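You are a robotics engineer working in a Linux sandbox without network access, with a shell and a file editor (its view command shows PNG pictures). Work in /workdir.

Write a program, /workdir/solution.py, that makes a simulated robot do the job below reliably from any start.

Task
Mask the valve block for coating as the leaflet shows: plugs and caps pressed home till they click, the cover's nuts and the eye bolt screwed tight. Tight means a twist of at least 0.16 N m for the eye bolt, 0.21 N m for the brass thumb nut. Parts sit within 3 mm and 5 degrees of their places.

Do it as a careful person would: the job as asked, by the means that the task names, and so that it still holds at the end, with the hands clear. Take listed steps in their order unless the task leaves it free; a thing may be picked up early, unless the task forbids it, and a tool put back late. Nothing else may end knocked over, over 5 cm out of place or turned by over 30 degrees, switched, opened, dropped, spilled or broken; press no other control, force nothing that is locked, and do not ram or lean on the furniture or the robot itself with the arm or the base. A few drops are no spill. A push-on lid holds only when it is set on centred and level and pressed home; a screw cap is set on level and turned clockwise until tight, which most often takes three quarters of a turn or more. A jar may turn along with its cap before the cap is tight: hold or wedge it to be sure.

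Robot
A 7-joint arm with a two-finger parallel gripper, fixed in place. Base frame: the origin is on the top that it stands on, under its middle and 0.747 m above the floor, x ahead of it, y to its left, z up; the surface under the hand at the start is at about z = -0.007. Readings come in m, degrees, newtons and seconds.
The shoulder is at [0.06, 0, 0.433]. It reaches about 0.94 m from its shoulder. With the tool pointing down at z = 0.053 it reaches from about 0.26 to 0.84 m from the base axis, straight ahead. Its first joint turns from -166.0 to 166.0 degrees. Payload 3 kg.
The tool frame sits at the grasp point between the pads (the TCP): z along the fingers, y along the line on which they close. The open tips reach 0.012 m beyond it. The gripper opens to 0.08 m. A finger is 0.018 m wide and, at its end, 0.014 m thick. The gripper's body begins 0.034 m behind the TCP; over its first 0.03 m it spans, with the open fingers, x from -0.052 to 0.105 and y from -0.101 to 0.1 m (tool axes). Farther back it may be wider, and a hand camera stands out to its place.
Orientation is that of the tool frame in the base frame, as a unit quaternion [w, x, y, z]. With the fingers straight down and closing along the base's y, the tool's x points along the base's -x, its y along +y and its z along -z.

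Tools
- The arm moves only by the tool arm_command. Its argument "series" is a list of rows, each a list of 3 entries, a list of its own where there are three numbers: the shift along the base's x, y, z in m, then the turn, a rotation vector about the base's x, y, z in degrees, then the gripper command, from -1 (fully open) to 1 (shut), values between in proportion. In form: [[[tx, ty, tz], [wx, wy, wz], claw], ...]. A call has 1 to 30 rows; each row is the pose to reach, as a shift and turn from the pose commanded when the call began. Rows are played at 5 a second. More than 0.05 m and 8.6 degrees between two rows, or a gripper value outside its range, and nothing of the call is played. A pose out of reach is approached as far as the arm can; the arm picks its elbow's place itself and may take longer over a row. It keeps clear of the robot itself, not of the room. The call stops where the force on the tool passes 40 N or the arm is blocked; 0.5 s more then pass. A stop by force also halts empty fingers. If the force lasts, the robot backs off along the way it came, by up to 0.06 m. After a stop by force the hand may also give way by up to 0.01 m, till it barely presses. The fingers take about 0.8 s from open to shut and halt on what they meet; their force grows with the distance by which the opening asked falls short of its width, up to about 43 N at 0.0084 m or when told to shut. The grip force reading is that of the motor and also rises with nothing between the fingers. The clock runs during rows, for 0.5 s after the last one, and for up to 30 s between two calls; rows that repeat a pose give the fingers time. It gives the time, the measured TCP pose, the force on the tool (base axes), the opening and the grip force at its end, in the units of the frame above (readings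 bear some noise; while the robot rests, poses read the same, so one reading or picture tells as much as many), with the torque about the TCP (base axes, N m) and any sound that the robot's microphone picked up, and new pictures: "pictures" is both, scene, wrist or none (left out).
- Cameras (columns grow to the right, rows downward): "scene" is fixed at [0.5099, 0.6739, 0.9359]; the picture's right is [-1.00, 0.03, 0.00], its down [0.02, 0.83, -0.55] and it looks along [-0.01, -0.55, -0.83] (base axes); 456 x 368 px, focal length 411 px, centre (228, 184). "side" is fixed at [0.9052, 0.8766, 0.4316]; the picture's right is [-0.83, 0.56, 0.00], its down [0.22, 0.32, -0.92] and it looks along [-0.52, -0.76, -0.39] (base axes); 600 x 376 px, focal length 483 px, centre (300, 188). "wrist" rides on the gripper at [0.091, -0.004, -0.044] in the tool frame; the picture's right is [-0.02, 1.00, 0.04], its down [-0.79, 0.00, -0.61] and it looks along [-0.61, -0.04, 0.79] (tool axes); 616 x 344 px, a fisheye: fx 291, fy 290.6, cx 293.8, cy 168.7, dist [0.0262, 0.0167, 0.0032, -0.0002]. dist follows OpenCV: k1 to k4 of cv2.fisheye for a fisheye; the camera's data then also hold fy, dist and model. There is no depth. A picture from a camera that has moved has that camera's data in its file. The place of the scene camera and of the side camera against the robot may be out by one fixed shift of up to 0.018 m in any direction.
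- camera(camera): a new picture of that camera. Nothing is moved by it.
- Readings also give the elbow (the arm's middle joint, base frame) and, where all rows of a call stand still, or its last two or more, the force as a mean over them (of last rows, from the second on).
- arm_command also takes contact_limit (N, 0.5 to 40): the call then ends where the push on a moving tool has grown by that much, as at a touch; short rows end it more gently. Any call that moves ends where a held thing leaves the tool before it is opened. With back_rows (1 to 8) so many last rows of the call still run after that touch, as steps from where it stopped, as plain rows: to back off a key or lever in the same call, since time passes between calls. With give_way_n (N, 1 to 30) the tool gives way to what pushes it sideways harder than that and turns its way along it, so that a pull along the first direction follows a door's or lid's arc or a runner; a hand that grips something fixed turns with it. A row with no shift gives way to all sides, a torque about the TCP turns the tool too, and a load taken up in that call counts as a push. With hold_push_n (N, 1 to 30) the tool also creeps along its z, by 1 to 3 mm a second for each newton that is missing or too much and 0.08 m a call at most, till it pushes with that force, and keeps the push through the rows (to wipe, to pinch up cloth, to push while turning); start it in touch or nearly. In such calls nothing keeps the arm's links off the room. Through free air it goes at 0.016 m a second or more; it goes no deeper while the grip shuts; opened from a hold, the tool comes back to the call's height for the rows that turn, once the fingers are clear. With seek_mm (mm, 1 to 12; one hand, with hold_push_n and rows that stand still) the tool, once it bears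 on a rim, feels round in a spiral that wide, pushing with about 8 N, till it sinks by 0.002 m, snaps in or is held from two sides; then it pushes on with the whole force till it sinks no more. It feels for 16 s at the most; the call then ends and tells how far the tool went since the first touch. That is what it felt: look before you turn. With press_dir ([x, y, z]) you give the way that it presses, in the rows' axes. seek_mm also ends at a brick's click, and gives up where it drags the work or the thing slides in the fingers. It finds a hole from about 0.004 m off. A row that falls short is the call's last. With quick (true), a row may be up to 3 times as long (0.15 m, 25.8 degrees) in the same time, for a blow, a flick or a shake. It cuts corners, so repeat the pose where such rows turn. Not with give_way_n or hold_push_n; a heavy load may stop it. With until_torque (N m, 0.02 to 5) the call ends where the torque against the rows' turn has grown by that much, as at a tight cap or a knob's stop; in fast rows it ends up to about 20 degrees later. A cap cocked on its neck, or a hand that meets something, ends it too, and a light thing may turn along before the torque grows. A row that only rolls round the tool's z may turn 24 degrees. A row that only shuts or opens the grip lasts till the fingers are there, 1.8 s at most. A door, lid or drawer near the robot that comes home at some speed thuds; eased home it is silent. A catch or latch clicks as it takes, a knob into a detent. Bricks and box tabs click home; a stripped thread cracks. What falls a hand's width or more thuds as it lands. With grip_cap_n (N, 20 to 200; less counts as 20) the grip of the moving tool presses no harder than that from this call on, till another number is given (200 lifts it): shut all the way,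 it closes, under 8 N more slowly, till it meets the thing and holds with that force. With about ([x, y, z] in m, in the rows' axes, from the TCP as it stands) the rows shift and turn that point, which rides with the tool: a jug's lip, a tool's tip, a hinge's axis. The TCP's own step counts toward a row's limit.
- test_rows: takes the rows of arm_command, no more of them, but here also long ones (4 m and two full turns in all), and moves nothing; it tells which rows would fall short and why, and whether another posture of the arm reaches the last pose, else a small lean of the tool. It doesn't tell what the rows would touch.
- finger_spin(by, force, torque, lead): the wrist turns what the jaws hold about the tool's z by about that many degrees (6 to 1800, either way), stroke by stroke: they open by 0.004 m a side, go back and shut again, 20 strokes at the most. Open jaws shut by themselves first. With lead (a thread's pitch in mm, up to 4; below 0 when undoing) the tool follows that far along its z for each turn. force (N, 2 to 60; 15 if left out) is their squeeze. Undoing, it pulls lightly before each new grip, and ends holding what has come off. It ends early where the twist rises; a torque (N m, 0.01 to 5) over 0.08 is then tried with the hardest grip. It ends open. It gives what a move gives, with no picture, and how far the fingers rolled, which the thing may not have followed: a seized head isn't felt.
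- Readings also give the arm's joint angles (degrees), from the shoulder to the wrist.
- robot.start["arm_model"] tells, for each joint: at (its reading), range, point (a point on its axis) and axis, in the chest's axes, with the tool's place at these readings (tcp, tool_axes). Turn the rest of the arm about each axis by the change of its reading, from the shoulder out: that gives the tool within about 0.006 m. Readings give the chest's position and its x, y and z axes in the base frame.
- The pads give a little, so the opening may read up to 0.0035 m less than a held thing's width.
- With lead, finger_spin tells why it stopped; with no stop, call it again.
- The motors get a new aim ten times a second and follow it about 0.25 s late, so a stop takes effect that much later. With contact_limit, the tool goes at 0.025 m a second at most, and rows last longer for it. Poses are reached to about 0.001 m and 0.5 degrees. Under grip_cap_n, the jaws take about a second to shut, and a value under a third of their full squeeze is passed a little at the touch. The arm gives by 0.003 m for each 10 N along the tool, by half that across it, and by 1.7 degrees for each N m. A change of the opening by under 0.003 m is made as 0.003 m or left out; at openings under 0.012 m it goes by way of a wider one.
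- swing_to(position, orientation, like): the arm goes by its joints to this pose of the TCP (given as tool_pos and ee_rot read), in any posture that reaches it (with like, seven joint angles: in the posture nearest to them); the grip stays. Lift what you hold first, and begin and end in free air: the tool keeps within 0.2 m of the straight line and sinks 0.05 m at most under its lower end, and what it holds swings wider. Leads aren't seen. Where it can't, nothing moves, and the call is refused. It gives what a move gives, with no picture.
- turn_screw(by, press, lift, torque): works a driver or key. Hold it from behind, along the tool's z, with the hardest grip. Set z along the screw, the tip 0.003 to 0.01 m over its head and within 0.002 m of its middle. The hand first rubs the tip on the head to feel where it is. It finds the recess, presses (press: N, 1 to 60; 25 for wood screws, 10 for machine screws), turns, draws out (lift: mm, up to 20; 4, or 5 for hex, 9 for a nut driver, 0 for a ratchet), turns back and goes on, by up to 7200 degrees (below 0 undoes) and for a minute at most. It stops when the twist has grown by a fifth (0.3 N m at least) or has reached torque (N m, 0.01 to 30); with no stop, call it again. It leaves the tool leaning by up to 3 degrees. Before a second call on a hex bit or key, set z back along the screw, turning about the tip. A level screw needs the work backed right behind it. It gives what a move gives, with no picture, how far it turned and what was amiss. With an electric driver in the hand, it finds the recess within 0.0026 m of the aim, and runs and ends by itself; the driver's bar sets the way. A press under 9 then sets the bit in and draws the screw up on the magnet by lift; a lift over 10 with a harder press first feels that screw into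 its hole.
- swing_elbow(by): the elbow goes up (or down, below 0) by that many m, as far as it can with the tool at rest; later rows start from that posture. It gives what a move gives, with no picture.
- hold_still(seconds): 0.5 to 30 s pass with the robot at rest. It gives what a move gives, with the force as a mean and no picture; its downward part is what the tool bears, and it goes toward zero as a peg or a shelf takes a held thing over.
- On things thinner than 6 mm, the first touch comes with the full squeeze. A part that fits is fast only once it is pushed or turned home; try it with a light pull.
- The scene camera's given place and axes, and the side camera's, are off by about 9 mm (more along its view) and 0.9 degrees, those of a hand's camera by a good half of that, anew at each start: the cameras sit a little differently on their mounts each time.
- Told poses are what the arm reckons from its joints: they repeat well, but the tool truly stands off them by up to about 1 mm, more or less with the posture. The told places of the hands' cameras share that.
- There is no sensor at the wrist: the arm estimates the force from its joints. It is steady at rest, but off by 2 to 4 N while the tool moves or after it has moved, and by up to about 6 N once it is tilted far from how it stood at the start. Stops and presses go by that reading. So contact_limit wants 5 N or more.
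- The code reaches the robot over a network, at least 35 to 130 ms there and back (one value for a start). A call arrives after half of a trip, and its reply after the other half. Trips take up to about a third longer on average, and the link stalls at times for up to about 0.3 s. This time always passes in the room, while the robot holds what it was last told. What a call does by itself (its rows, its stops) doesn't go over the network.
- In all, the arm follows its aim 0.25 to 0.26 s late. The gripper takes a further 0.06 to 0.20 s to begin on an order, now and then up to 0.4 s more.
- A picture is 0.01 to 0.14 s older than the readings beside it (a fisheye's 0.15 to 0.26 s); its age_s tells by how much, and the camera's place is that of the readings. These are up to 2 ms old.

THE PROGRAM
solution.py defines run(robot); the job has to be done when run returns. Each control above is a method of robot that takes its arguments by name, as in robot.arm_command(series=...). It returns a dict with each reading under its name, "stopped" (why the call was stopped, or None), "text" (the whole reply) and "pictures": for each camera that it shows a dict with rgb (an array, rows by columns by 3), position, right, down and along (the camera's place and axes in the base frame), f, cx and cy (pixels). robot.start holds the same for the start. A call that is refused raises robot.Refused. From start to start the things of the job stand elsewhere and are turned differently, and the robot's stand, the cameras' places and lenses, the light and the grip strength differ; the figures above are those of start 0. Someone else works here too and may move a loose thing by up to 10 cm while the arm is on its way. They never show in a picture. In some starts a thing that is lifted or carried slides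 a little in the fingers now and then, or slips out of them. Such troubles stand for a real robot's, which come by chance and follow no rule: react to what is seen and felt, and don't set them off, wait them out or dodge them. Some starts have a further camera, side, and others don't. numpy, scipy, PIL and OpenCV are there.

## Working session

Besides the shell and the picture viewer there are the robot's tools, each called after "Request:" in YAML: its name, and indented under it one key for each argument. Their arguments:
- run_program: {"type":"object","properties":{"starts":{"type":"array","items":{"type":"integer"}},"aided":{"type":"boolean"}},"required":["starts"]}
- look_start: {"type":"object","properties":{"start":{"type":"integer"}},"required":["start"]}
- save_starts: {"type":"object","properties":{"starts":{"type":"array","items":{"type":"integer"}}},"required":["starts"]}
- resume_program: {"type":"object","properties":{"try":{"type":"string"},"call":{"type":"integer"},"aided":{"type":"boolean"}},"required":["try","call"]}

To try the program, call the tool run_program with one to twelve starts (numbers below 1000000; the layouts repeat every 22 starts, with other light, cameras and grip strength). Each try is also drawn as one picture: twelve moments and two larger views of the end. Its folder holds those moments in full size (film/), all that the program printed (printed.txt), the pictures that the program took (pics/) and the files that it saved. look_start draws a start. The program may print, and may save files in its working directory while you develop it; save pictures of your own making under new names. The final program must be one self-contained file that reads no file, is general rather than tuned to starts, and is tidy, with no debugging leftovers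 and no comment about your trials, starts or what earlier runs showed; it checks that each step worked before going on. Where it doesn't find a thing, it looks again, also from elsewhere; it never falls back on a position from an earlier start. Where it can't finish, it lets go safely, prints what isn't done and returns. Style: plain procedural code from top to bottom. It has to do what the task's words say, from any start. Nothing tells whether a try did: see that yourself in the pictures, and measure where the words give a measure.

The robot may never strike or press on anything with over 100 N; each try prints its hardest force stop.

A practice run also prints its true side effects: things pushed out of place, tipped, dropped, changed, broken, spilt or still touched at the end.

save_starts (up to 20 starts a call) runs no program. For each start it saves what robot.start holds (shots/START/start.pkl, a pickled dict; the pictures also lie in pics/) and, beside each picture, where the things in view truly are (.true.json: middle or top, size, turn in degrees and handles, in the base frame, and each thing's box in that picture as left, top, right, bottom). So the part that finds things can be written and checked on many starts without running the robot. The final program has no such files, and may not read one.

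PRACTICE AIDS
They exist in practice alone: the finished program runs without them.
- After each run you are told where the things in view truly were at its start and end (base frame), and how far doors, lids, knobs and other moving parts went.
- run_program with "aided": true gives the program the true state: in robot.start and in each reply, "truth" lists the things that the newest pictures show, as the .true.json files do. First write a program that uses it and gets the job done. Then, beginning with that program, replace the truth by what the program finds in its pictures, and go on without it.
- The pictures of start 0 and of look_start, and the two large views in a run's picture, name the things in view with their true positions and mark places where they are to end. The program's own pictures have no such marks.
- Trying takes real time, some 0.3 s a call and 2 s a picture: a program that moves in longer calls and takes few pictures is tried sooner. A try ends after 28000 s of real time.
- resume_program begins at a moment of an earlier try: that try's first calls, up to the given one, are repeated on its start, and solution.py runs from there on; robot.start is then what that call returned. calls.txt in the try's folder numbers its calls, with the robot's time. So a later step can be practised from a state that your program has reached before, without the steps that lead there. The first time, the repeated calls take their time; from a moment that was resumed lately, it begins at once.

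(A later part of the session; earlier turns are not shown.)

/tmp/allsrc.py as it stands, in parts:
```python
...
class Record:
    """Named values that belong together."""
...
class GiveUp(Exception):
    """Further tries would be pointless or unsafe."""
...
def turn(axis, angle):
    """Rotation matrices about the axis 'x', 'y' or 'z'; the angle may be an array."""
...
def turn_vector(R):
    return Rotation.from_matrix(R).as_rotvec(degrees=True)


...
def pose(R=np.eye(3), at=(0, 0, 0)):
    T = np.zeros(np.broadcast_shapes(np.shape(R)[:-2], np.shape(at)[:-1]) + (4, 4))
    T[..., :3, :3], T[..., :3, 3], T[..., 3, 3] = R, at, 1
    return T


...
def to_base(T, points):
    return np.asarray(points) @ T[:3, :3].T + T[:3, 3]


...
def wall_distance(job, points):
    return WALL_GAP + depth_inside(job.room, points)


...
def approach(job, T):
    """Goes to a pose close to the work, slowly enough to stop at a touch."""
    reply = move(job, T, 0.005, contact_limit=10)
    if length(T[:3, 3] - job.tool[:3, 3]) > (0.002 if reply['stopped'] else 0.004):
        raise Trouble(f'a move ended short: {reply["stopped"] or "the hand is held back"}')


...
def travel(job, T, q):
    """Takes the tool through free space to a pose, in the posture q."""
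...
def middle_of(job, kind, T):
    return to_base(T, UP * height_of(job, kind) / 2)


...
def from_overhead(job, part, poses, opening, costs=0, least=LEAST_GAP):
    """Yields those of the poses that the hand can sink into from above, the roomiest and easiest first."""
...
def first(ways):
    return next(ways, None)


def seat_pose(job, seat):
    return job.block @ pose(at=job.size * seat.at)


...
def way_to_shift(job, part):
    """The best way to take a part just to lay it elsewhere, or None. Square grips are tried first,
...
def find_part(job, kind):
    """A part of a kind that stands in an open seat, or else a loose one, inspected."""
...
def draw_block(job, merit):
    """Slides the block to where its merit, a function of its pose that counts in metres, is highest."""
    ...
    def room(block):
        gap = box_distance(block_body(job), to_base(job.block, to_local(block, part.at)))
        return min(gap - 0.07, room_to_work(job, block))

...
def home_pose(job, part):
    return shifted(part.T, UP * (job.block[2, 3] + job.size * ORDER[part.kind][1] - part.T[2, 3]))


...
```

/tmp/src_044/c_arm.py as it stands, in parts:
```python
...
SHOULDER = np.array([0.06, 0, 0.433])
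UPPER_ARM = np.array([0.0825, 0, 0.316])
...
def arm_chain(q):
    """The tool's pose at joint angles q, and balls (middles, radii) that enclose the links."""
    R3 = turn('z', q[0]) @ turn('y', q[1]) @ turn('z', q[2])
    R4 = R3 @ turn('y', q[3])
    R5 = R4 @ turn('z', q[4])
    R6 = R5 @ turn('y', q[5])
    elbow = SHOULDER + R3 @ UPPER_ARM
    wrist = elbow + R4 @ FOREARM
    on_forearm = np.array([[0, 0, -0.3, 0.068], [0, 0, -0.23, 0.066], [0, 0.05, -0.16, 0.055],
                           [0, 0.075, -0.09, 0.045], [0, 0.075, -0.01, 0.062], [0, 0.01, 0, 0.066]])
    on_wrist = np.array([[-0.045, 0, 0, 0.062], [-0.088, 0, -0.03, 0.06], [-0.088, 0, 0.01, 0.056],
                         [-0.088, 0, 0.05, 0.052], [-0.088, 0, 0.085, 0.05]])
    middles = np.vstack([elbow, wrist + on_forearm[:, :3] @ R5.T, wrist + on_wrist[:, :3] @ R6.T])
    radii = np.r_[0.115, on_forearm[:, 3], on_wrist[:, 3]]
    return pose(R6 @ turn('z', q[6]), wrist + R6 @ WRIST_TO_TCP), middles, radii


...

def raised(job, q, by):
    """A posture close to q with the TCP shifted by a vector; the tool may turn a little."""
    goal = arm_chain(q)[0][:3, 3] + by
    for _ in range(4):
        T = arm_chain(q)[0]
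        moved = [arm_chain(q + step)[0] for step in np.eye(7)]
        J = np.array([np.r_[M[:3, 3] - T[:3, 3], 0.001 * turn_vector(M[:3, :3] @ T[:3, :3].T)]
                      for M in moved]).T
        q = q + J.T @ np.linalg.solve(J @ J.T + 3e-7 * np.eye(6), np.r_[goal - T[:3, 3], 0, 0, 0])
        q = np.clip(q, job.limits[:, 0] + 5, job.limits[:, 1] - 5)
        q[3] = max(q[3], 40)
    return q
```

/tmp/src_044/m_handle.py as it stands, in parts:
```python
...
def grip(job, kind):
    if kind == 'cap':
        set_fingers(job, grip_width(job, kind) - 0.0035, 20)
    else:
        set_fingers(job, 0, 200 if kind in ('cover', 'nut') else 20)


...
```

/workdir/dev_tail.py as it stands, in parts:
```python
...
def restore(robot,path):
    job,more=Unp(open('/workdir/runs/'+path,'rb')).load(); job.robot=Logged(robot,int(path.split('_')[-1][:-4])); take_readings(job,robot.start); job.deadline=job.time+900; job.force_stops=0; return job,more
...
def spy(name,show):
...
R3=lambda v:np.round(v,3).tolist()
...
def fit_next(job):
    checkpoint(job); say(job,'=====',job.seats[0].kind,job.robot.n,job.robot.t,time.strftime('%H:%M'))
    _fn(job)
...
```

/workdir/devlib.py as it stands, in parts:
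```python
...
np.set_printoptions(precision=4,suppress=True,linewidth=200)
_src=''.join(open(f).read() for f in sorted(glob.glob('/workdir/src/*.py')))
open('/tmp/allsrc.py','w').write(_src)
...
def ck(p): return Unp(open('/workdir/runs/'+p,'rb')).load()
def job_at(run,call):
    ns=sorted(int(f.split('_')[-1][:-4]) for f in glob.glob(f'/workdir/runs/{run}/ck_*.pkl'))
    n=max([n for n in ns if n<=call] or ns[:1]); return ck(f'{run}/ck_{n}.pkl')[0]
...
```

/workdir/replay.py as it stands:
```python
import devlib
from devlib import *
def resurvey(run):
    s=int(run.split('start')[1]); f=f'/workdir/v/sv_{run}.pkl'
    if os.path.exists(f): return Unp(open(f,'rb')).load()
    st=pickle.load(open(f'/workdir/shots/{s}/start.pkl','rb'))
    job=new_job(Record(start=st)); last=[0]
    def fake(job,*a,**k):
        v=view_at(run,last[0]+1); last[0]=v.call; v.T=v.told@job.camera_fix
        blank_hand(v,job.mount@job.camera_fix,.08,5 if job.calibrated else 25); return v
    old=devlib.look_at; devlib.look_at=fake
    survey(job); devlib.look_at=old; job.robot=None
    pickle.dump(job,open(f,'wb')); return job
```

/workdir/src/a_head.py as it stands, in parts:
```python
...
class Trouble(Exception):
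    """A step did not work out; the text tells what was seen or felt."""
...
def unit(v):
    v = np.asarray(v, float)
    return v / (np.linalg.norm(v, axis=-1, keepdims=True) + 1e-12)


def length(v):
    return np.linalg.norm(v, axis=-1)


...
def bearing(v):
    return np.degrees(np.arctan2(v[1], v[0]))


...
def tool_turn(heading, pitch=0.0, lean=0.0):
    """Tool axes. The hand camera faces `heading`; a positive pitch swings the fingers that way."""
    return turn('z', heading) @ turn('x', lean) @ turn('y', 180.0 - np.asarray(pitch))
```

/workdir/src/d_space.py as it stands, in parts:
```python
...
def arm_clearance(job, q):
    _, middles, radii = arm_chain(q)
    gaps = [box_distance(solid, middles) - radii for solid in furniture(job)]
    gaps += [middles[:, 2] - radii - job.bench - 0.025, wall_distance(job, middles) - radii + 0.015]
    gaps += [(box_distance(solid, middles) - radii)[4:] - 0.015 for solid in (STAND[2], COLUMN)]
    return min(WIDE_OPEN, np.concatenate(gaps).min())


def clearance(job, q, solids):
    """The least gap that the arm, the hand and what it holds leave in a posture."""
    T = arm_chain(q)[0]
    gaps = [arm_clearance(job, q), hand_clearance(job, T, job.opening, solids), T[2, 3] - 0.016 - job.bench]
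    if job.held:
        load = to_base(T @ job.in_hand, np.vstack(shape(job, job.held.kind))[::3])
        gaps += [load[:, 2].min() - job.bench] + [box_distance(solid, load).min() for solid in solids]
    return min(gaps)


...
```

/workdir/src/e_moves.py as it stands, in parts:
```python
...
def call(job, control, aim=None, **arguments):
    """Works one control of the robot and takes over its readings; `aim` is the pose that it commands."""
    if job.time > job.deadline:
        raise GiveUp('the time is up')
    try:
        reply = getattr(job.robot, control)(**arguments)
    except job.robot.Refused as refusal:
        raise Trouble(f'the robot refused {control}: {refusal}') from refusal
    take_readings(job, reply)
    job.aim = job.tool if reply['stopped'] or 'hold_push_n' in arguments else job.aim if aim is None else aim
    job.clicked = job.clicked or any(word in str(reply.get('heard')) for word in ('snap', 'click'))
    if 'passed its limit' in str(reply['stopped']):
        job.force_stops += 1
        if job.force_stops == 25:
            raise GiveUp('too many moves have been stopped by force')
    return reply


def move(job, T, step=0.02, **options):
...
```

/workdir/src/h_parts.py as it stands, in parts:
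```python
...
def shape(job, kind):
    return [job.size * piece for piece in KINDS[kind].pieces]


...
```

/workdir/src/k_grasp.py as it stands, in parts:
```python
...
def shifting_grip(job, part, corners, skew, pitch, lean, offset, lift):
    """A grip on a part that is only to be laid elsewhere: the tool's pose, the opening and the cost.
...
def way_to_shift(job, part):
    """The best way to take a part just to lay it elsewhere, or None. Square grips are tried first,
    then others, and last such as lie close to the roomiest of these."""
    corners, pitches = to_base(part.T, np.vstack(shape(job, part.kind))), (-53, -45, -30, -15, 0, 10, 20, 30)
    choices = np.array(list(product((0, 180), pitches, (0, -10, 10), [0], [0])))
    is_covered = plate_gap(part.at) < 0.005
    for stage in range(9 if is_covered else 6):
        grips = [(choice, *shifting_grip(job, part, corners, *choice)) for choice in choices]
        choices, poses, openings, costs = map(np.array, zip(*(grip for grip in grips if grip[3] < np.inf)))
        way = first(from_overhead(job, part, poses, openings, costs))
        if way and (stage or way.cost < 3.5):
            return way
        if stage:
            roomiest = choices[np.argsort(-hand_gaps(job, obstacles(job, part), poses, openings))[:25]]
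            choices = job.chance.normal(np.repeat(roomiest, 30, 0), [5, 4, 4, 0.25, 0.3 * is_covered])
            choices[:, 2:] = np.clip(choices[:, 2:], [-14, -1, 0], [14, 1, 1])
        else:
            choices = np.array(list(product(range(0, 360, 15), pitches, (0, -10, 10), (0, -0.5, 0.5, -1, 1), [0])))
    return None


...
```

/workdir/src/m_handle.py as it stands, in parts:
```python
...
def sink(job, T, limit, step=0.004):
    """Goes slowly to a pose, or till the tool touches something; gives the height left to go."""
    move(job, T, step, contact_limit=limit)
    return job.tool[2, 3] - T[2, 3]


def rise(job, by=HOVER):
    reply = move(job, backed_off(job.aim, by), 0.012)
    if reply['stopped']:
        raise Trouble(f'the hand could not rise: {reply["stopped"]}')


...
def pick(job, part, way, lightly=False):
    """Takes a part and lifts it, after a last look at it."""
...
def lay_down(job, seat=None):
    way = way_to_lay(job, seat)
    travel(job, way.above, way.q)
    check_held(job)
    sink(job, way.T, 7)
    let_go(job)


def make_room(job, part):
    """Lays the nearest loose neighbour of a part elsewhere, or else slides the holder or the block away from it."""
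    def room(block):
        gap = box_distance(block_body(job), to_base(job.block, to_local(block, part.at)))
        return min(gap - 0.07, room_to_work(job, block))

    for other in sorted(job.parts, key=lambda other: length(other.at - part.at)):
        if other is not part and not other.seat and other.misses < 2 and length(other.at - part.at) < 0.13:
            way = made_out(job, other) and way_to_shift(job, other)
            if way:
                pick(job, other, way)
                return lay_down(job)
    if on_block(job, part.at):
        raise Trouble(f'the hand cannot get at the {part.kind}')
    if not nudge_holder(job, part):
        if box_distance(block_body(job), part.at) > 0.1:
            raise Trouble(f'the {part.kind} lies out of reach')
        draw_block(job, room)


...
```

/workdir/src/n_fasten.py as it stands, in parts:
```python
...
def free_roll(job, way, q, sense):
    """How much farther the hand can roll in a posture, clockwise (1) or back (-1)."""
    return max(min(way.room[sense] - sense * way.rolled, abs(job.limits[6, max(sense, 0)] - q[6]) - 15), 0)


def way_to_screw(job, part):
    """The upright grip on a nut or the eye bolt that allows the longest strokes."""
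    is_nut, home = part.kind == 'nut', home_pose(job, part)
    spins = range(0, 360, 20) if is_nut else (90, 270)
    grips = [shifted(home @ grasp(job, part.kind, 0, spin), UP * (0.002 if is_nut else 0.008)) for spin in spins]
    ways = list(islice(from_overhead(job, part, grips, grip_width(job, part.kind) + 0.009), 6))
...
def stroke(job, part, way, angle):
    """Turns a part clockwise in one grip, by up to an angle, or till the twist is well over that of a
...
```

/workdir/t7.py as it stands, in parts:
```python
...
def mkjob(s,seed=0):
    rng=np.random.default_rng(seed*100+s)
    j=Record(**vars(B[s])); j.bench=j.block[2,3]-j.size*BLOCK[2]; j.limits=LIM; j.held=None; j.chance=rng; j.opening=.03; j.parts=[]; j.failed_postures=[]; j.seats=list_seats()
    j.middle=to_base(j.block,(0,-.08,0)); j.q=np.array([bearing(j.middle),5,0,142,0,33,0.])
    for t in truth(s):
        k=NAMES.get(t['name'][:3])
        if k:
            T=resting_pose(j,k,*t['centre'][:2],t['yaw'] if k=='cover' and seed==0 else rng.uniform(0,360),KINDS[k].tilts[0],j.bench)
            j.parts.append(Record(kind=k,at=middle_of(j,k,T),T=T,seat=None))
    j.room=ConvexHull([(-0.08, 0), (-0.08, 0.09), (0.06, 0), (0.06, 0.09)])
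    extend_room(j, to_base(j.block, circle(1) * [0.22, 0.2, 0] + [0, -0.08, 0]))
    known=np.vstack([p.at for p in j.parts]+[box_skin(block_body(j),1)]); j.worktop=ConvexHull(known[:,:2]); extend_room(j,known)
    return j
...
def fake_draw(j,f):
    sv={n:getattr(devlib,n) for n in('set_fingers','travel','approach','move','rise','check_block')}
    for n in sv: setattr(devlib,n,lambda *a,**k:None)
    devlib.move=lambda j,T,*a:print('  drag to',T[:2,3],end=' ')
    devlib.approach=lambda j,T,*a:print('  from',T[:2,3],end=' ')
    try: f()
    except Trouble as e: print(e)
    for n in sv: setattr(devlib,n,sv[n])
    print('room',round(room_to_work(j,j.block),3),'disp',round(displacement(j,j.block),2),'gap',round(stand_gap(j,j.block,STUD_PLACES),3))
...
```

Request:
resume_program:
  try: "071_start262"
  call: 1078
  aided: true

```text
start 262: the program ran to its end; ended at 1702 s after 11 calls; force stops 0; side effects: none; picture: runs/074_start262/film.png
truly, at the start (base frame, m): flange cover middle [0.486, 0.608, 0.001], turned -77.0 degrees; red masking plug middle [0.226, 0.235, 0.007], turned 74.0 degrees; red masking plug middle [0.286, 0.244, 0.007], turned 37.0 degrees; blue masking plug middle [0.56, 0.467, 0.004], turned 32.0 degrees; blue masking plug middle [0.313, 0.485, 0.004], turned 52.0 degrees; blue masking plug middle [0.015, 0.438, 0.004], turned -128.0 degrees; green masking plug middle [0.373, 0.521, 0.002], turned -159.0 degrees; green masking plug middle [0.463, 0.497, 0.002], turned -14.0 degrees; yellow stud cap middle [0.237, 0.539, 0.002], turned -53.0 degrees; yellow stud cap middle [0.703, 0.508, 0.002], turned 175.0 degrees; yellow stud cap middle [0.545, 0.562, 0.002], turned -122.0 degrees; yellow stud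 cap middle [0.194, 0.167, 0.002], turned 82.0 degrees; brass thumb nut middle [0.057, 0.404, 0.003], turned -14.0 degrees; brass thumb nut middle [0.05, 0.271, 0.003], turned -178.0 degrees; eye bolt middle [0.293, 0.414, 0.002], turned -168.0 degrees; leaflet middle [0.622, 0.107, 0.118], turned -166.0 degrees
truly, at the end (base frame, m): flange cover middle [0.554, 0.279, 0.043], turned 163.0 degrees; red masking plug middle [0.362, 0.339, 0.037], turned 28.0 degrees; red masking plug middle [0.422, 0.32, 0.037], turned 35.0 degrees; blue masking plug middle [0.411, 0.284, 0.037], turned 61.0 degrees; blue masking plug middle [0.453, 0.31, 0.037], turned -28.0 degrees; blue masking plug middle [0.403, 0.365, 0.037], turned 49.0 degrees; green masking plug middle [0.434, 0.355, 0.037], turned 1.0 degrees; green masking plug middle [0.392, 0.329, 0.037], turned 158.0 degrees; yellow stud cap middle [0.351, 0.301, 0.045], turned 64.0 degrees; yellow stud cap middle [0.464, 0.348, 0.045], turned 171.0 degrees; yellow stud cap middle [0.441, 0.273, 0.045], turned 152.0 degrees; yellow stud cap middle [0.374, 0.376, 0.045], turned -49.0 degrees; brass thumb nut middle [0.564, 0.311, 0.057], turned -141.0 degrees; brass thumb nut middle [0.544, 0.247, 0.063], turned -132.0 degrees; eye bolt middle [0.293, 0.414, 0.002], turned -168.0 degrees; valve block middle [0.465, 0.307, 0.028], turned 163.0 degrees
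start 1674.6 [0.5441, 0.2475, 0.0659] q [30.4, 40.8, -2.6, 123.0, 5.7, 16.1, 17.6] elbow 0.1332 None
roll 150 1676.7 [0.5435, 0.2467, 0.0664] q [-0.5, 44.9, 22.7, 120.2, -43.3, 23.1, -99.0] elbow 0.0299 None
roll -230 1679.4 [0.5437, 0.2475, 0.066] q [45.3, 42.6, -14.5, 121.5, 30.4, 19.4, 80.5] elbow 0.1789 None
roll 230 1682.2 [0.5433, 0.2476, 0.0659] q [-0.2, 45.0, 22.6, 120.1, -43.5, 23.4, -98.6] elbow 0.0309 None
roll -230 1685.0 [0.5438, 0.2473, 0.066] q [45.3, 42.6, -14.5, 121.5, 30.2, 19.4, 80.6] elbow 0.179 None
roll 230 1687.7 [0.544, 0.247, 0.066] q [0.1, 44.9, 22.3, 120.0, -43.4, 23.3, -98.8] elbow 0.032 None
roll -230 1690.5 [0.5438, 0.2468, 0.066] q [45.1, 42.5, -14.3, 121.5, 30.6, 19.4, 80.2] elbow 0.1791 None
roll 230 1693.2 [0.5436, 0.2474, 0.0659] q [-1.0, 45.3, 23.3, 119.9, -44.8, 23.7, -97.7] elbow 0.028 None
roll -150 1695.2 [0.5444, 0.2471, 0.0663] q [29.0, 40.7, -1.5, 123.1, 3.8, 16.0, 19.3] elbow 0.1279 None
roll 211 1698.8 [0.5424, 0.2493, 0.0665] q [-6.9, 47.5, 29.1, 119.1, -52.8, 27.0, -146.0] elbow 0.0061 stopped in row 10: the arm was blocked (forearm on something outside); the commanded pose is now the measured one
elbow 1700.4 [0.5425, 0.2495, 0.0666] q [22.1, 40.8, 4.0, 123.0, -9.6, 16.5, -174.9] elbow 0.106 None
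rise 1701.7 [0.5422, 0.2493, 0.1062] q [20.7, 34.7, 5.5, 125.5, -9.8, 20.1, -174.9] elbow 0.095 None
```

```bash
cd /workdir && cp -r src good/src071 && (bash P.sh 0 > /tmp/plan_before.txt) ; python3 - <<'E'
def sub(f,a,b):
    s=open('src/'+f).read(); assert s.count(a)==1,(f,a); open('src/'+f,'w').write(s.replace(a,b))
sub('c_arm.py',"""    middles = np.vstack([elbow, wrist + on_forearm[:, :3] @ R5.T, wrist + on_wrist[:, :3] @ R6.T])
    radii = np.r_[0.115, on_forearm[:, 3], on_wrist[:, 3]]
""","""    middles = np.vstack([elbow + np.outer([0, -0.09, 0.09], R3[:, 1]),
                         wrist + on_forearm[:, :3] @ R5.T, wrist + on_wrist[:, :3] @ R6.T])
    radii = np.r_[0.115, 0.09, 0.09, on_forearm[:, 3], on_wrist[:, 3]]
""")
sub('d_space.py',"- radii)[4:] - 0.015","- radii)[6:] - 0.015")
sub('c_arm.py','''def raised(job, q, by):''','''def jacobian(q):
    """How the tool shifts (in m) and turns (in thousands of degrees) for one degree of each joint."""
    T, moved = arm_chain(q)[0], [arm_chain(q + step)[0] for step in np.eye(7)]
    return np.array([np.r_[M[:3, 3] - T[:3, 3], 0.001 * turn_vector(M[:3, :3] @ T[:3, :3].T)] for M in moved]).T


def raised(job, q, by):''')
sub('c_arm.py','''        T = arm_chain(q)[0]
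        moved = [arm_chain(q + step)[0] for step in np.eye(7)]
        J = np.array([np.r_[M[:3, 3] - T[:3, 3], 0.001 * turn_vector(M[:3, :3] @ T[:3, :3].T)]
                      for M in moved]).T
''','''        T, J = arm_chain(q)[0], jacobian(q)
''')
sub('n_fasten.py','''    """How much farther the hand can roll in a posture, clockwise (1) or back (-1)."""
    return max(min(way.room[sense] - sense * way.rolled, abs(job.limits[6, max(sense, 0)] - q[6]) - 15), 0)
''','''    """How much farther the hand can roll in a posture, clockwise (1) or back (-1).
    All joints share in a roll, so the elbow needs room to swing sideways."""
    most = max(min(way.room[sense] - sense * way.rolled, abs(job.limits[6, max(sense, 0)] - q[6]) - 15), 0)
    for angle in range(0, int(most), 10):
        q = q - sense * 0.01 * np.linalg.pinv(jacobian(q))[:, 5]
        if arm_clearance(job, q) < 0.003:
            return angle
    return most
''')
sub('e_moves.py','''            raise GiveUp('too many moves have been stopped by force')
''','''            raise GiveUp('too many moves have been stopped by force')
    if 'was blocked' in str(reply['stopped']) and control != 'swing_elbow':
        call(job, 'swing_elbow', by=0.05)
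''')
E
bash P.sh 0 > /tmp/plan_after.txt; paste -d'\n' <(grep -o "^[0-9]* r.*" /tmp/plan_before.txt) <(grep -o "^[0-9]* r.*" /tmp/plan_after.txt)
```

```text
0 r0.57 res re blR29 bls bls grs grs caT8 caR90T8 casT8 caT14 co nu298 nu298 eys298 56
0 r0.57 res re blR29 bls bls grs grs caT8 caR90T8 casT8 caT14 co nu298 nu298 eys298 51
1 r0.45 res re bls bls bl grs grs caT8 casT8 caT14 caR90T8 co nu298 nu298 eyR79298 55
1 r0.45 res re bls bls bl grs grs caT8 casT8 caT14 caR90T8 co nu285 nu298 eyR79253 48
2 r0.49 res res bls bls blR77 gr grs casT8 caT12 casT8 casT8 co nu298 nus298 ey298 60
2 r0.49 res res bls bls blR77 gr grs casT8 caT12 casT8 casT8 co nu298 nus298 ey209 55
3 r0.37 res res bls bls blR15 gr grR84 casT8 casT8 casT8 caR61T8 co nu298 nus298 ey298 76
3 r0.37 res res bls bls blR15 gr grR84 casT8 casT8 casT8 caR65T8 co nu298 nus298 ey298 75
11 r0.49 re re bls blR71 bls grR15 grs casT8 caT8 caR30T8 casT8 co nu298 nu298 eys298 52
11 r0.49 re re bls blR71 bls grR15 grs casT8 caT12 caR30T8 casT8 co nu298 nu298 eys298 48
12 r0.56 res res bls bls bls gr gr casT8 casT8 caT12 casT8 cos nu298 nu298 eys298 48
12 r0.56 res res bls bls bls gr gr casT8 casT8 caT12 casT8 cos nu209 nu237 eys236 42
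13 r0.49 re re blss blR71 bl grs grR15 caT8 caT8 caT8 caT14 co nu298 nu298 eyR29298 48
13 r0.49 re re blss blR71 bl grs grR15 caT8 caT8 caT8 caT14 co nu191 nu232 eyR29242 44
14 r0.54 res res bl blR31 bls grs grs caT8 casT8 caT8 caT8 co nu298 nu298 eyR79298 50
14 r0.54 res res bl blR31 bls grs grs caT8 casT8 caT8 caT8 co nu298 nu298 eyR79298 49
15 r0.47 re reR90 bls bls bl gr gr casT8 casT8 caT8 caT8 cos nu298 nu298 eys298 42
15 r0.47 re reR90 bls bls bl gr gr casT8 casT8 caT8 caT8 cos nu298 nu298 eys298 45
```

```bash
cd /workdir; tail -12 /tmp/plan_before.txt | cut -c1-200; diff -r good/src071 src | grep -c '^[<>]'; nproc
```

```text
    try: f()
         ~^^
  File "/workdir/t7.py", line 32, in <lambda>
    if room_to_work(job,job.block)<.015: fake_draw(job,lambda:draw_block(job, lambda block: room_to_work(job, block)))
                                                              ~~~~~~~~~~^^^^^^^^^^^^^^^^^^^^^^^^^^^^^^^^^^^^^^^^^^^^^
  File "/tmp/allsrc.py", line 1827, in draw_block
    drag(job, way, plan.by, plan.grips)
    ~~~~^^^^^^^^^^^^^^^^^^^^^^^^^^^^^^^
  File "/tmp/allsrc.py", line 1797, in drag
    move(job, shifted(job.tool, -0.003 * unit(by)))
                      ^^^^^^^^
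AttributeError: 'Record' object has no attribute 'tool'
30
2
```

```bash
cd /workdir && grep -n "def drag" -A22 src/lz_draw.py | cut -d- -f2- ; sed -i "s/    j.middle=to_base(j.block,(0,-.08,0));/    j.tool=j.aim=pose(); j.nudged=False; j.squeeze=20; j.middle=to_base(j.block,(0,-.08,0));/; s/'rise','check_block')}/'rise','check_block','drag','sink')}/" t7.py; export OMP_NUM_THREADS=1 OPENBLAS_NUM_THREADS=1; (timeout 560 python3 t7.py "range(4,11)" 0 > /tmp/a.txt 2>&1 & timeout 560 python3 t7.py "range(16,22)" 0 > /tmp/b.txt 2>&1; wait); cat /tmp/a.txt /tmp/b.txt | cut -c1-220
```

```text
51:def drag(job, way, by, grips):
    """Takes a large thing along over the bench, in a grip or ahead of the open fingers."""
    set_fingers(job, way.opening)
    travel(job, way.above, way.q)
    approach(job, way.T)
    set_fingers(job, 0 if grips else way.opening)
    move(job, shifted(way.T, by), 0.004)
    set_fingers(job, way.opening)
    move(job, shifted(job.tool, -0.003 * unit(by)))
    rise(job)


def nudge_holder(job, part):
    """Slides the holder a little away from a part that it towers over, once at most; gives whether it did."""
    holder, by = job.holder, 0.03 * unit((job.holder.T[:3, 3] - part.at) * [1, 1, 0])
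    if job.nudged or holder.half[2] < 0.03 or box_distance(holder, part.at) > 0.09:
        return False
    top = to_base(holder.T, UP * (holder.half[2] - 0.006))
    way = first(from_overhead(job, None, pose(tool_turn(bearing(holder.T[:, 0]) + np.array([0, 180]), 0), top), 0.055))
    job.nudged = way is not None and all(box_distance(solid, box_skin(holder, 0.02) + by).min() > 0.005
                                         for solid in (block_body(job), job.leaflet, *STAND))
    if job.nudged:
        drag(job, way, by, True)
Traceback (most recent call last):
  File "/workdir/t7.py", line 74, in <module>
    print(s,f'r{length(j.block[:2,3]):.2f}',plan(j),round(time.time()-t0),flush=True)
                                            ~~~~^^^
  File "/workdir/t7.py", line 47, in plan
    if not nb and 'D' not in o: o+='D'; fake_draw(j,lambda:make_room(j,p)); continue
                                        ~~~~~~~~~^^^^^^^^^^^^^^^^^^^^^^^^^
  File "/workdir/t7.py", line 26, in fake_draw
    try: f()
         ~^^
  File "/workdir/t7.py", line 47, in <lambda>
    if not nb and 'D' not in o: o+='D'; fake_draw(j,lambda:make_room(j,p)); continue
                                                           ~~~~~~~~~^^^^^
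  File "/tmp/allsrc.py", line 1943, in make_room
    if other is not part and not other.seat and other.misses < 2 and length(other.at - part.at) < 0.13:
                                                ^^^^^^^^^^^^
AttributeError: 'Record' object has no attribute 'misses'
room 0.022 disp 1.53 gap 0.063
Traceback (most recent call last):
  File "/workdir/t7.py", line 74, in <module>
    print(s,f'r{length(j.block[:2,3]):.2f}',plan(j),round(time.time()-t0),flush=True)
                                            ~~~~^^^
  File "/workdir/t7.py", line 44, in plan
    w=w or way_to_shift(j,p)
           ~~~~~~~~~~~~^^^^^
  File "/tmp/allsrc.py", line 1565, in way_to_shift
    choices, poses, openings, costs = map(np.array, zip(*(grip for grip in grips if grip[3] < np.inf)))
    ^^^^^^^^^^^^^^^^^^^^^^^^^^^^^^^
ValueError: not enough values to unpack (expected 4, got 0)
```

```bash
cd /workdir; python3 - <<'E'
def sub(f,a,b):
    s=open(f).read(); assert s.count(a)==1,(f,a); open(f,'w').write(s.replace(a,b))
sub('src/k_grasp.py','''        grips = [(choice, *shifting_grip(job, part, corners, *choice)) for choice in choices]
        choices, poses, openings, costs = map(np.array, zip(*(grip for grip in grips if grip[3] < np.inf)))
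''','''        if len(choices) == 0:
            break
        poses, openings, costs = map(np.array, zip(*(shifting_grip(job, part, corners, *choice) for choice in choices)))
        choices, poses, openings, costs = [values[costs < np.inf] for values in (choices, poses, openings, costs)]
''')
sub('t7.py',"T=T,seat=None))","T=T,seat=None,misses=2))")
E
export OMP_NUM_THREADS=1 OPENBLAS_NUM_THREADS=1; (timeout 570 python3 t7.py "range(4,11)" 0 > /tmp/a.txt 2>&1 & timeout 570 python3 t7.py "range(16,22)" 0 > /tmp/b.txt 2>&1; wait); cat /tmp/a.txt /tmp/b.txt | cut -c1-220 | tail -30
```

```text
room 0.022 disp 0.51 gap 0.119
4 r0.38 res re bls bls bls grs grs caT8 caT8 casT8 caDsT8 co nu130 nu254 eys298 74
5 r0.42 re re bl bls bls grs grs caT14 caR90T8 casT8 caT14 co nu298 nu298 eyR79298 57
6 r0.50 re res bl bls bls grs gr casT8 caT14 casT8 caT8 co nu298 nu298 eys298 55
7 r0.54 re re bls blR78 bls grs gr caT14 casT12 casT12 casT8 co nu298 nu298 eys298 50
8 r0.47 res res bls bls bls grs grs casT8 casT8 caR72T8 caT12 co nu298 nu298 eys298 57
9 r0.44 re res bls bls bl grs gr casT8 caR90T8 caT12 caT14 co nu291 nu298 ey298 45
10 r0.54 res res bls bl blR78 grs grs casT8 caT8 casT8 casT8 co nu298 nus298 eys298 63
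room 0.022 disp 1.53 gap 0.063
the block cannot be slid to a better place
room -0.008 disp 1.19 gap 0.05
16 r0.36 reR15 res bls bls blNNNNNN! grs grs casT8 caT8 caT14 caT14 co nu105 nu298 eys298 118
17 r0.50 re re bl bl bls grs grR31 caT8 casT8 caT8 casT8 co nu298 nu298 eyR79298 47
18 r0.47 res re bls bls bls grR84 gr casT8 casT8 caT8 caT8 co nu298 nu298 ey298 49
19 r0.43 re res bls bls bls grs gr casT8 casT8 caR90T8 caT8 co nu298 nu298 ey298 58
20 r0.56 re re bls bls bls gr grs casT8 casT8 casT8 caR15T8 co nu114 nus165 eys234 55
21 r0.50 res res bls bls bl grs grR30 casT8 caR15T8 casT8 caT8 co!ROUTE[12, 17] nu298 nu298 eys298 62
```

```bash
cd /workdir; sed -i "s#glob.glob('/workdir/src/\*.py')#glob.glob(os.environ.get('SRC','/workdir/src')+'/*.py')#" devlib.py; cat > t54.py <<'E'
from devlib import *
import re
for d in sorted(glob.glob('runs/0[456]*_start*')):
    if not os.path.exists(d+'/log.txt') or int(d[5:8])<47 or not glob.glob(d+'/ck_*.pkl'): continue
    j=job_at(d[5:],9999)
    Q=[np.array(eval(m),float) for m in re.findall(r"'q': (\[[^\]]*\])",open(d+'/log.txt').read())]
    if len(Q)<50: continue
    g=[]
    for q in Q:
        _,m,r=arm_chain(q); g.append((wall_distance(j,m)-r+.015)[1:3].min())
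    g=np.array(g); s=int(d.split('start')[1])
    print(f'{s%22}:{g.min()*1000:.0f}/{(g<0).sum()}/{(g<.008).sum()}/{(g<.02).sum()}',end='  ')
E
python3 t54.py; echo; export OMP_NUM_THREADS=1 OPENBLAS_NUM_THREADS=1; cp src/k_grasp.py good/src071/k_grasp.py; (SRC=/workdir/good/src071 timeout 400 python3 t7.py "[4,21]" 0 > /tmp/a.txt 2>&1 & SRC=/workdir/good/src071 timeout 400 python3 t7.py "[16,20]" 0 > /tmp/b.txt 2>&1; wait); cat /tmp/a.txt /tmp/b.txt | cut -c1-220 | tail -30
```

```text
1:-51/40/52/84  7:-52/33/43/60  12:-34/6/8/15  13:-39/8/10/14  14:-15/5/9/13  15:12/0/0/2  16:-37/21/27/38  17:-34/7/10/20  18:-23/4/7/11  19:-31/8/8/17  21:-11/3/6/15  0:-28/3/3/7  2:-29/4/4/6  3:-13/5/7/11  4:-2/2/13/26  5:9/0/0/4  6:-13/3/4/7  8:-19/5/6/12  9:-29/2/3/7  10:-27/1/3/5  11:-41/13/18/21  16:-37/18/21/27  20:-26/4/10/25  2:-42/14/15/18  6:-16/3/4/9  8:-11/1/1/5  11:-41/14/19/23  13:-20/7/11/22  14:37/0/0/0  15:-14/2/6/6  17:-38/25/30/42  18:-36/25/38/54  19:14/0/0/5  21:-32/8/8/14  1:-48/60/73/99  2:-45/3/4/6  3:-48/14/17/18  4:-48/19/38/72  5:-28/7/7/16  6:-12/3/6/14  7:-42/48/60/84  8:34/0/0/0  9:4/0/1/2  10:-30/1/1/2  11:-39/12/18/25  12:-15/6/15/19  13:-24/5/10/16  3:39/0/0/0  16:-42/14/14/20  4:-37/30/39/71  4:-47/26/42/57  8:-46/61/85/105  
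room 0.022 disp 0.51 gap 0.119
4 r0.38 res re bls bls bls grs grs caT8 caT8 casT8 caDsT8 co nu130 nu298 eys298 68
21 r0.50 res res bls bls bl grs grR30 casT8 caR15T8 casT8 caT8 co nu298 nu298 eys298 56
room 0.022 disp 1.53 gap 0.063
the block cannot be slid to a better place
room -0.008 disp 1.19 gap 0.05
16 r0.36 reR15 res bls bls blNNNNNN! grs grs casT8 caT8 caT14 caT14 co nu105 nu298 eys298 114
20 r0.56 re re bls bls bls gr grs casT8 casT8 casT8 caR15T8 co nu298 nus298 eys298 55
```

```bash
cd /workdir && python3 - <<'E'
def sub(f,a,b):
    s=open('src/'+f).read(); assert s.count(a)==1,(f,a); open('src/'+f,'w').write(s.replace(a,b))
sub('c_arm.py',"""    middles = np.vstack([elbow + np.outer([0, -0.09, 0.09], R3[:, 1]),
                         wrist + on_forearm[:, :3] @ R5.T, wrist + on_wrist[:, :3] @ R6.T])
    radii = np.r_[0.115, 0.09, 0.09, on_forearm[:, 3], on_wrist[:, 3]]
""","""    middles = np.vstack([elbow, wrist + on_forearm[:, :3] @ R5.T, wrist + on_wrist[:, :3] @ R6.T])
    radii = np.r_[0.115, on_forearm[:, 3], on_wrist[:, 3]]
""")
sub('d_space.py',"- radii)[6:] - 0.015","- radii)[4:] - 0.015")
sub('d_space.py','''def clearance(job, q, solids):''','''def swivel_clearance(job, q):
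    """The arm's clearance with the elbow swung sideways, where its broad side may meet what hangs on a wall."""
    upper_arm = pose(turn('z', q[0]) @ turn('y', q[1]) @ turn('z', q[2]), SHOULDER)
    sides = to_base(upper_arm, UPPER_ARM + [(0, -0.09, 0), (0, 0.09, 0)])
    return min(arm_clearance(job, q), wall_distance(job, sides).min() - 0.075)


def clearance(job, q, solids):''')
sub('n_fasten.py','''        q = q - sense * 0.01 * np.linalg.pinv(jacobian(q))[:, 5]
        if arm_clearance(job, q) < 0.003:
''','''        before, q = q, q - sense * 0.01 * np.linalg.pinv(jacobian(q))[:, 5]
        if swivel_clearance(job, q) < min(swivel_clearance(job, before), 0.003):
''')
E
cat > t55.py <<'E'
import devlib
from devlib import *
def fake_roll(j,w,angle,sinking,**o):
    n=int(abs(angle)/5)+1
    for _ in range(n): j.q=j.q-.001*angle/n*np.linalg.pinv(jacobian(j.q))[:,5]
    w.rolled+=angle; j.least=min(j.least,swivel_clearance(j,j.q))
    if angle>0: j.strokes.append(round(angle))
devlib.roll=fake_roll; devlib.move=lambda *a:None; devlib.set_fingers=lambda *a:dict(opening=.02)
ds=[d for d in sorted(glob.glob('runs/0[456]*_start*')) if int(d[5:8])>=47 and len(glob.glob(d+'/ck_*.pkl'))==15]
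for d in ds[int(sys.argv[1])::2]:
    ns=sorted(int(f.split('_')[-1][:-4]) for f in glob.glob(d+'/ck_*.pkl')); out=[]
    for n in ns[-3:]:
        j=ck(f'{d[5:]}/ck_{n}.pkl')[0]; j.failed_postures=[]
        nxt=job_at(d[5:],ns[-2]).seats[0].hole
        seat=j.seats[1] if n==ns[-3] and j.seats[0].hole==nxt else j.seats[0]
        p=Record(kind=seat.kind,seat=seat,T=seat_pose(j,seat)@pose(turn('z',np.random.uniform(0,360))),turned=0)
        try:
            w=way_to_screw(j,p); j.q=w.q; j.aim=w.T; j.strokes=[]; j.least=1
            for _ in range(4): j.q=j.q-.01*np.linalg.pinv(jacobian(j.q))[:,2]
            for _ in range(4): stroke(j,p,w,999 if p.kind=='nut' else 180)
            out.append(f'{w.sweep:.0f}>{min(j.strokes[-2:])}'+('' if j.least>.002 else f'({j.least*1000:.0f})'))
        except Trouble as e: out.append('!'+str(e))
    if any(not o.startswith('298') or '(' in o for o in out): print(int(d.split('start')[1])%22,*out,end=' | ',flush=True)
E
export OMP_NUM_THREADS=1 OPENBLAS_NUM_THREADS=1; (timeout 570 python3 t55.py 0 > /tmp/a.txt 2>&1 & timeout 570 python3 t55.py 1 > /tmp/b.txt 2>&1; wait); cat /tmp/a.txt /tmp/b.txt
```

```text
12 205>203 170>152 273>172 | 16 298>257 298>249(1) 298>136 | 13 199>200 196>202 213>29 | 2 298>212 298>184 288>175 | 12 191>182 183>182 294>175 | 20 183>184 170>151 232>161 | 13 184>182 164>134 257>170 | 
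```

```bash
cd /workdir; cat m14.py; grep -n "def tool_turn" -A5 src/*.py | cut -d- -f3-; grep -n "cover" src/h_parts.py src/a_head.py | head; grep -n "def is_fitted" -A3 src/*.py; python3 - <<'E'
def sub(f,a,b):
    s=open('/workdir/src/'+f).read(); assert s.count(a)==1,(f,a); open('/workdir/src/'+f,'w').write(s.replace(a,b))
sub('m_handle.py','''def make_room(job, part):''','''def take_rake(job):
    """Takes the cover by one end, so that it points ahead of the fingers. It may have to be laid elsewhere first."""
    for _ in range(3):
        cover = find_part(job, 'cover')
        corners = to_base(cover.T, np.vstack(shape(job, 'cover')))
        poses, openings, _ = zip(*(shifting_grip(job, cover, corners, skew, -52, 0, -1.25, 0) for skew in (0, 180)))
        way = first(from_overhead(job, cover, poses, openings))
        if way:
            return pick(job, cover, way)
        way = way_to_shift(job, cover)
        if way:
            pick(job, cover, way)
            lay_down(job)
    raise Trouble('the cover cannot be taken by its end')


def rake_in(job, part):
    """Draws in a part that lies just out of reach. The cover serves as a rake, as long as it is loose."""
    offset, beyond = (part.at - SHOULDER) * [1, 1, 0], np.arange(0.015, 0.06, 0.004)
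    if not 0.8 < length(offset) < 0.92 or 'cover' not in [seat.kind for seat in job.seats[1:]]:
        raise Trouble(f'the {part.kind} lies out of reach')
    take_rake(job)
    outward, R = unit(offset), tool_turn(bearing(offset), -30)
    load = to_base(job.in_hand, np.vstack(shape(job, 'cover'))) @ R.T
    level = np.r_[part.at[:2], job.bench + 0.003 - load[:, 2].min()] - (load @ outward).max() * outward
    start, end = [first(from_overhead(job, part, pose(R, level + np.outer(by, outward)), job.opening, -200 * abs(by)))
                  for by in (beyond, -beyond)]
    if not (start and end):
        raise Trouble(f'the {part.kind} cannot be raked in')
    travel(job, start.above, start.q)
    sink(job, start.T, 7)
    approach(job, end.T)
    part.at, part.T = part.at - 0.08 * outward, None
    rise(job)
    lay_down(job)


def make_room(job, part):''')
sub('m_handle.py','''            raise Trouble(f'the {part.kind} lies out of reach')
        draw_block(job, room)''','''            return rake_in(job, part)
        draw_block(job, room)''')
E
```

```text
def run(robot):
    job,_=restore(robot,'064_start250/ck_809.pkl'); job.robot.n=721
    opening=grip_width(job,'nut')+.009
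    job.claw=float(1-2*opening/FULL_OPENING)
    job.aim=pose(tool_turn(bearing(job.tool[:,0])+180,0),job.tool[:3,3])
    if angle_between(job.aim[:3,0],job.tool[:3,0])>90: job.aim=pose(tool_turn(bearing(job.tool[:,0]),0),job.tool[:3,3])
    way=Record(T=shifted(job.aim,-UP*.04),opening=opening,rolled=0,room={1:np.inf,-1:np.inf},sweep=298)
    part=Record(kind='nut',seat=1,turned=0,T=pose())
    off=np.r_[np.random.default_rng().uniform(-.001,.001,2),0]; way.T=shifted(way.T,off); print(off)
    approach(job,way.T)
    try: print(tighten_nut(job,part,way))
    except Trouble as e: print(e)
    rise(job); true_near(job,way.T[:3,3])
src/a_head.py:120:def tool_turn(heading, pitch=0.0, lean=0.0):
    """Tool axes. The hand camera faces `heading`; a positive pitch swings the fingers that way."""
    return turn('z', heading) @ turn('x', lean) @ turn('y', 180.0 - np.asarray(pitch))


src/h_parts.py:31:    'cover': Record(colour='grey', tilts=(0,),
src/h_parts.py:38:         'eye bolt': (300, 1600), 'cover': (2200, 6500)}
src/h_parts.py:60:        reach = 0.056 if part.kind == 'cover' else 0.028 if part.kind == 'eye bolt' else 0.017
src/h_parts.py:101:def covered_by(job, view, parts):
src/h_parts.py:102:    """The pixels that parts cover, with a margin of about 2 mm."""
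src/h_parts.py:115:    fitted = covered_by(job, view, [part for part in job.parts if is_fitted(job, part)])
src/h_parts.py:151:    free = free & ~covered_by(job, view, [part for part in job.parts if part.seat])
src/h_parts.py:196:        reach = 0.06 if part.kind == 'cover' else 0.03
src/a_head.py:1:"""Mask the valve block: plugs, stud caps, flange cover, thumb nuts and eye bolt.
src/h_parts.py:54:def is_fitted(job, part):
src/h_parts.py-55-    return part.seat is not None and part.seat not in job.seats
src/h_parts.py-56-
src/h_parts.py-57-
```

```bash
cd /workdir && sed -i 's/skew, -52, 0, -1.25, 0)/skew, -52, 0, 1.25, 0)/; s/tool_turn(bearing(offset), -30)/tool_turn(bearing(-offset), -30)/' src/m_handle.py && sed -n 31,35p src/h_parts.py && cat > t56.py <<'E'
from replay import *
job=resurvey('071_start266')
for seat in list(job.seats[:11]):
    at=seat_pose(job,seat)[:2,3]
    if seat.kind=='cap' and min(length(at-c) for c in ((.434,-.238),(.483,-.173),(.562,-.233)))>.01: continue
    p=min((p for p in job.parts if p.kind==seat.kind and not p.seat and p.trust>1),key=lambda p:length(p.at))
    p.seat=seat; p.T=seat_pose(job,seat); p.T=home_pose(job,p); p.at=middle_of(job,p.kind,p.T); job.filled.add(seat.hole); job.seats.remove(seat)
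print([(p.kind,p.at.round(2),p.trust) for p in job.parts if not p.seat])
job.claw=0.2
pickle.dump((job,{}),open('runs/071_start266/ck_683.pkl','wb'))
E
python3 t56.py; cat > m16.py <<'E'

def run(robot):
    job,_=restore(robot,'071_start266/ck_683.pkl'); job.aim=job.tool; job.goal=job.q
    try: fit_next(job)
    except (Trouble,GiveUp) as e: print('END',e)
spy('take_rake',lambda j,r:(R3(j.in_hand[:3,3]),))
spy('rake_in',lambda j,r,p:())
_ap=approach
def approach(job,T):
    rake=job.held and job.held.kind=='cover' and job.seats[0].kind!='cover'
    if rake: job.robot.camera(camera='wrist')
    _ap(job,T)
    if rake: job.robot.camera(camera='wrist')
E
./build.sh src/*.py dev_tail.py m16.py
```

```text
    'cover': Record(colour='grey', tilts=(0,),
                    pieces=[box_skin(box(pose(), (-0.022, -0.05, 0), (0.022, 0.05, 0.013)), 0.013)]),
}
HUES = {'red': (1.0, -0.2), 'blue': (-0.42, 0.47), 'green': (-0.54, -0.47), 'yellow': (0.28, -1.08),
        'grey': (0.04, 0.01)}
[('cap', array([ 0.14, -0.18,  0.  ]), 1), ('cap', array([ 0.59, -0.57,  0.  ]), 4), ('eye bolt', array([ 0.32, -0.42,  0.  ]), 4), ('cover', array([ 0.29, -0.01,  0.  ]), 4), ('cap', array([ 0.66, -0.51,  0.  ]), 3)]
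```

Request:
resume_program:
  try: "071_start266"
  call: 683
  aided: true

```text
start 266: the program ran to its end; ended at 2023 s after 578 calls; force stops 1, the hardest at 40 N; side effects: none; picture: runs/075_start266/film.png
truly, at the start (base frame, m): flange cover middle [0.287, -0.007, -0.002], turned -30.0 degrees; red masking plug middle [0.498, -0.478, 0.004], turned 132.0 degrees; red masking plug middle [0.53, -0.553, 0.004], turned 13.0 degrees; blue masking plug middle [0.641, -0.575, 0.0], turned 6.0 degrees; blue masking plug middle [0.695, -0.403, 0.0], turned 25.0 degrees; blue masking plug middle [0.619, -0.388, 0.0], turned 139.0 degrees; green masking plug middle [0.4, -0.329, -0.001], turned -42.0 degrees; green masking plug middle [0.542, -0.618, -0.001], turned 135.0 degrees; yellow stud cap middle [0.266, -0.196, -0.001], turned -102.0 degrees; yellow stud cap middle [0.289, -0.341, -0.001], turned 68.0 degrees; yellow stud cap middle [0.138, -0.178, -0.001], turned 80.0 degrees; yellow stud cap middle [0.595, -0.573, -0.001], turned -80.0 degrees; brass thumb nut middle [0.296, -0.232, 0.0], turned 151.0 degrees; brass thumb nut middle [0.657, -0.508, 0.0], turned -144.0 degrees; eye bolt middle [0.317, -0.42, -0.001], turned -30.0 degrees
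truly, at the end (base frame, m): flange cover middle [0.369, -0.312, -0.002], turned 151.0 degrees; red masking plug middle [0.538, -0.265, 0.035], turned -21.0 degrees; red masking plug middle [0.485, -0.225, 0.035], turned -46.0 degrees; blue masking plug middle [0.508, -0.194, 0.035], turned -16.0 degrees; blue masking plug middle [0.458, -0.205, 0.035], turned -161.0 degrees; blue masking plug middle [0.488, -0.276, 0.035], turned -169.0 degrees; green masking plug middle [0.511, -0.245, 0.035], turned -70.0 degrees; green masking plug middle [0.461, -0.256, 0.035], turned -25.0 degrees; yellow stud cap middle [0.434, -0.238, 0.043], turned -85.0 degrees; yellow stud cap middle [0.483, -0.173, 0.043], turned -95.0 degrees; yellow stud cap middle [0.562, -0.233, 0.043], turned -121.0 degrees; yellow stud cap middle [0.656, -0.639, -0.001], turned 19.0 degrees; brass thumb nut middle [0.296, -0.232, 0.0], turned 151.0 degrees; brass thumb nut middle [0.657, -0.508, 0.0], turned -144.0 degrees; eye bolt middle [0.317, -0.42, -0.001], turned -30.0 degrees; valve block middle [0.447, -0.197, 0.026], turned -37.0 degrees
Trying again, since the cover cannot be taken by its end.
Trying again, since the cover cannot be taken by its end.
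Trying again, since the cover cannot be taken by its end.
Trying again, since the cover cannot be taken by its end.
Trying again, since the cover cannot be taken by its end.
Trying again, since the cover cannot be taken by its end.
Trying again, since the cover cannot be taken by its end.
Trying again, since the cover cannot be taken by its end.
Trying again, since the cover cannot be taken by its end.
END the time is up
```

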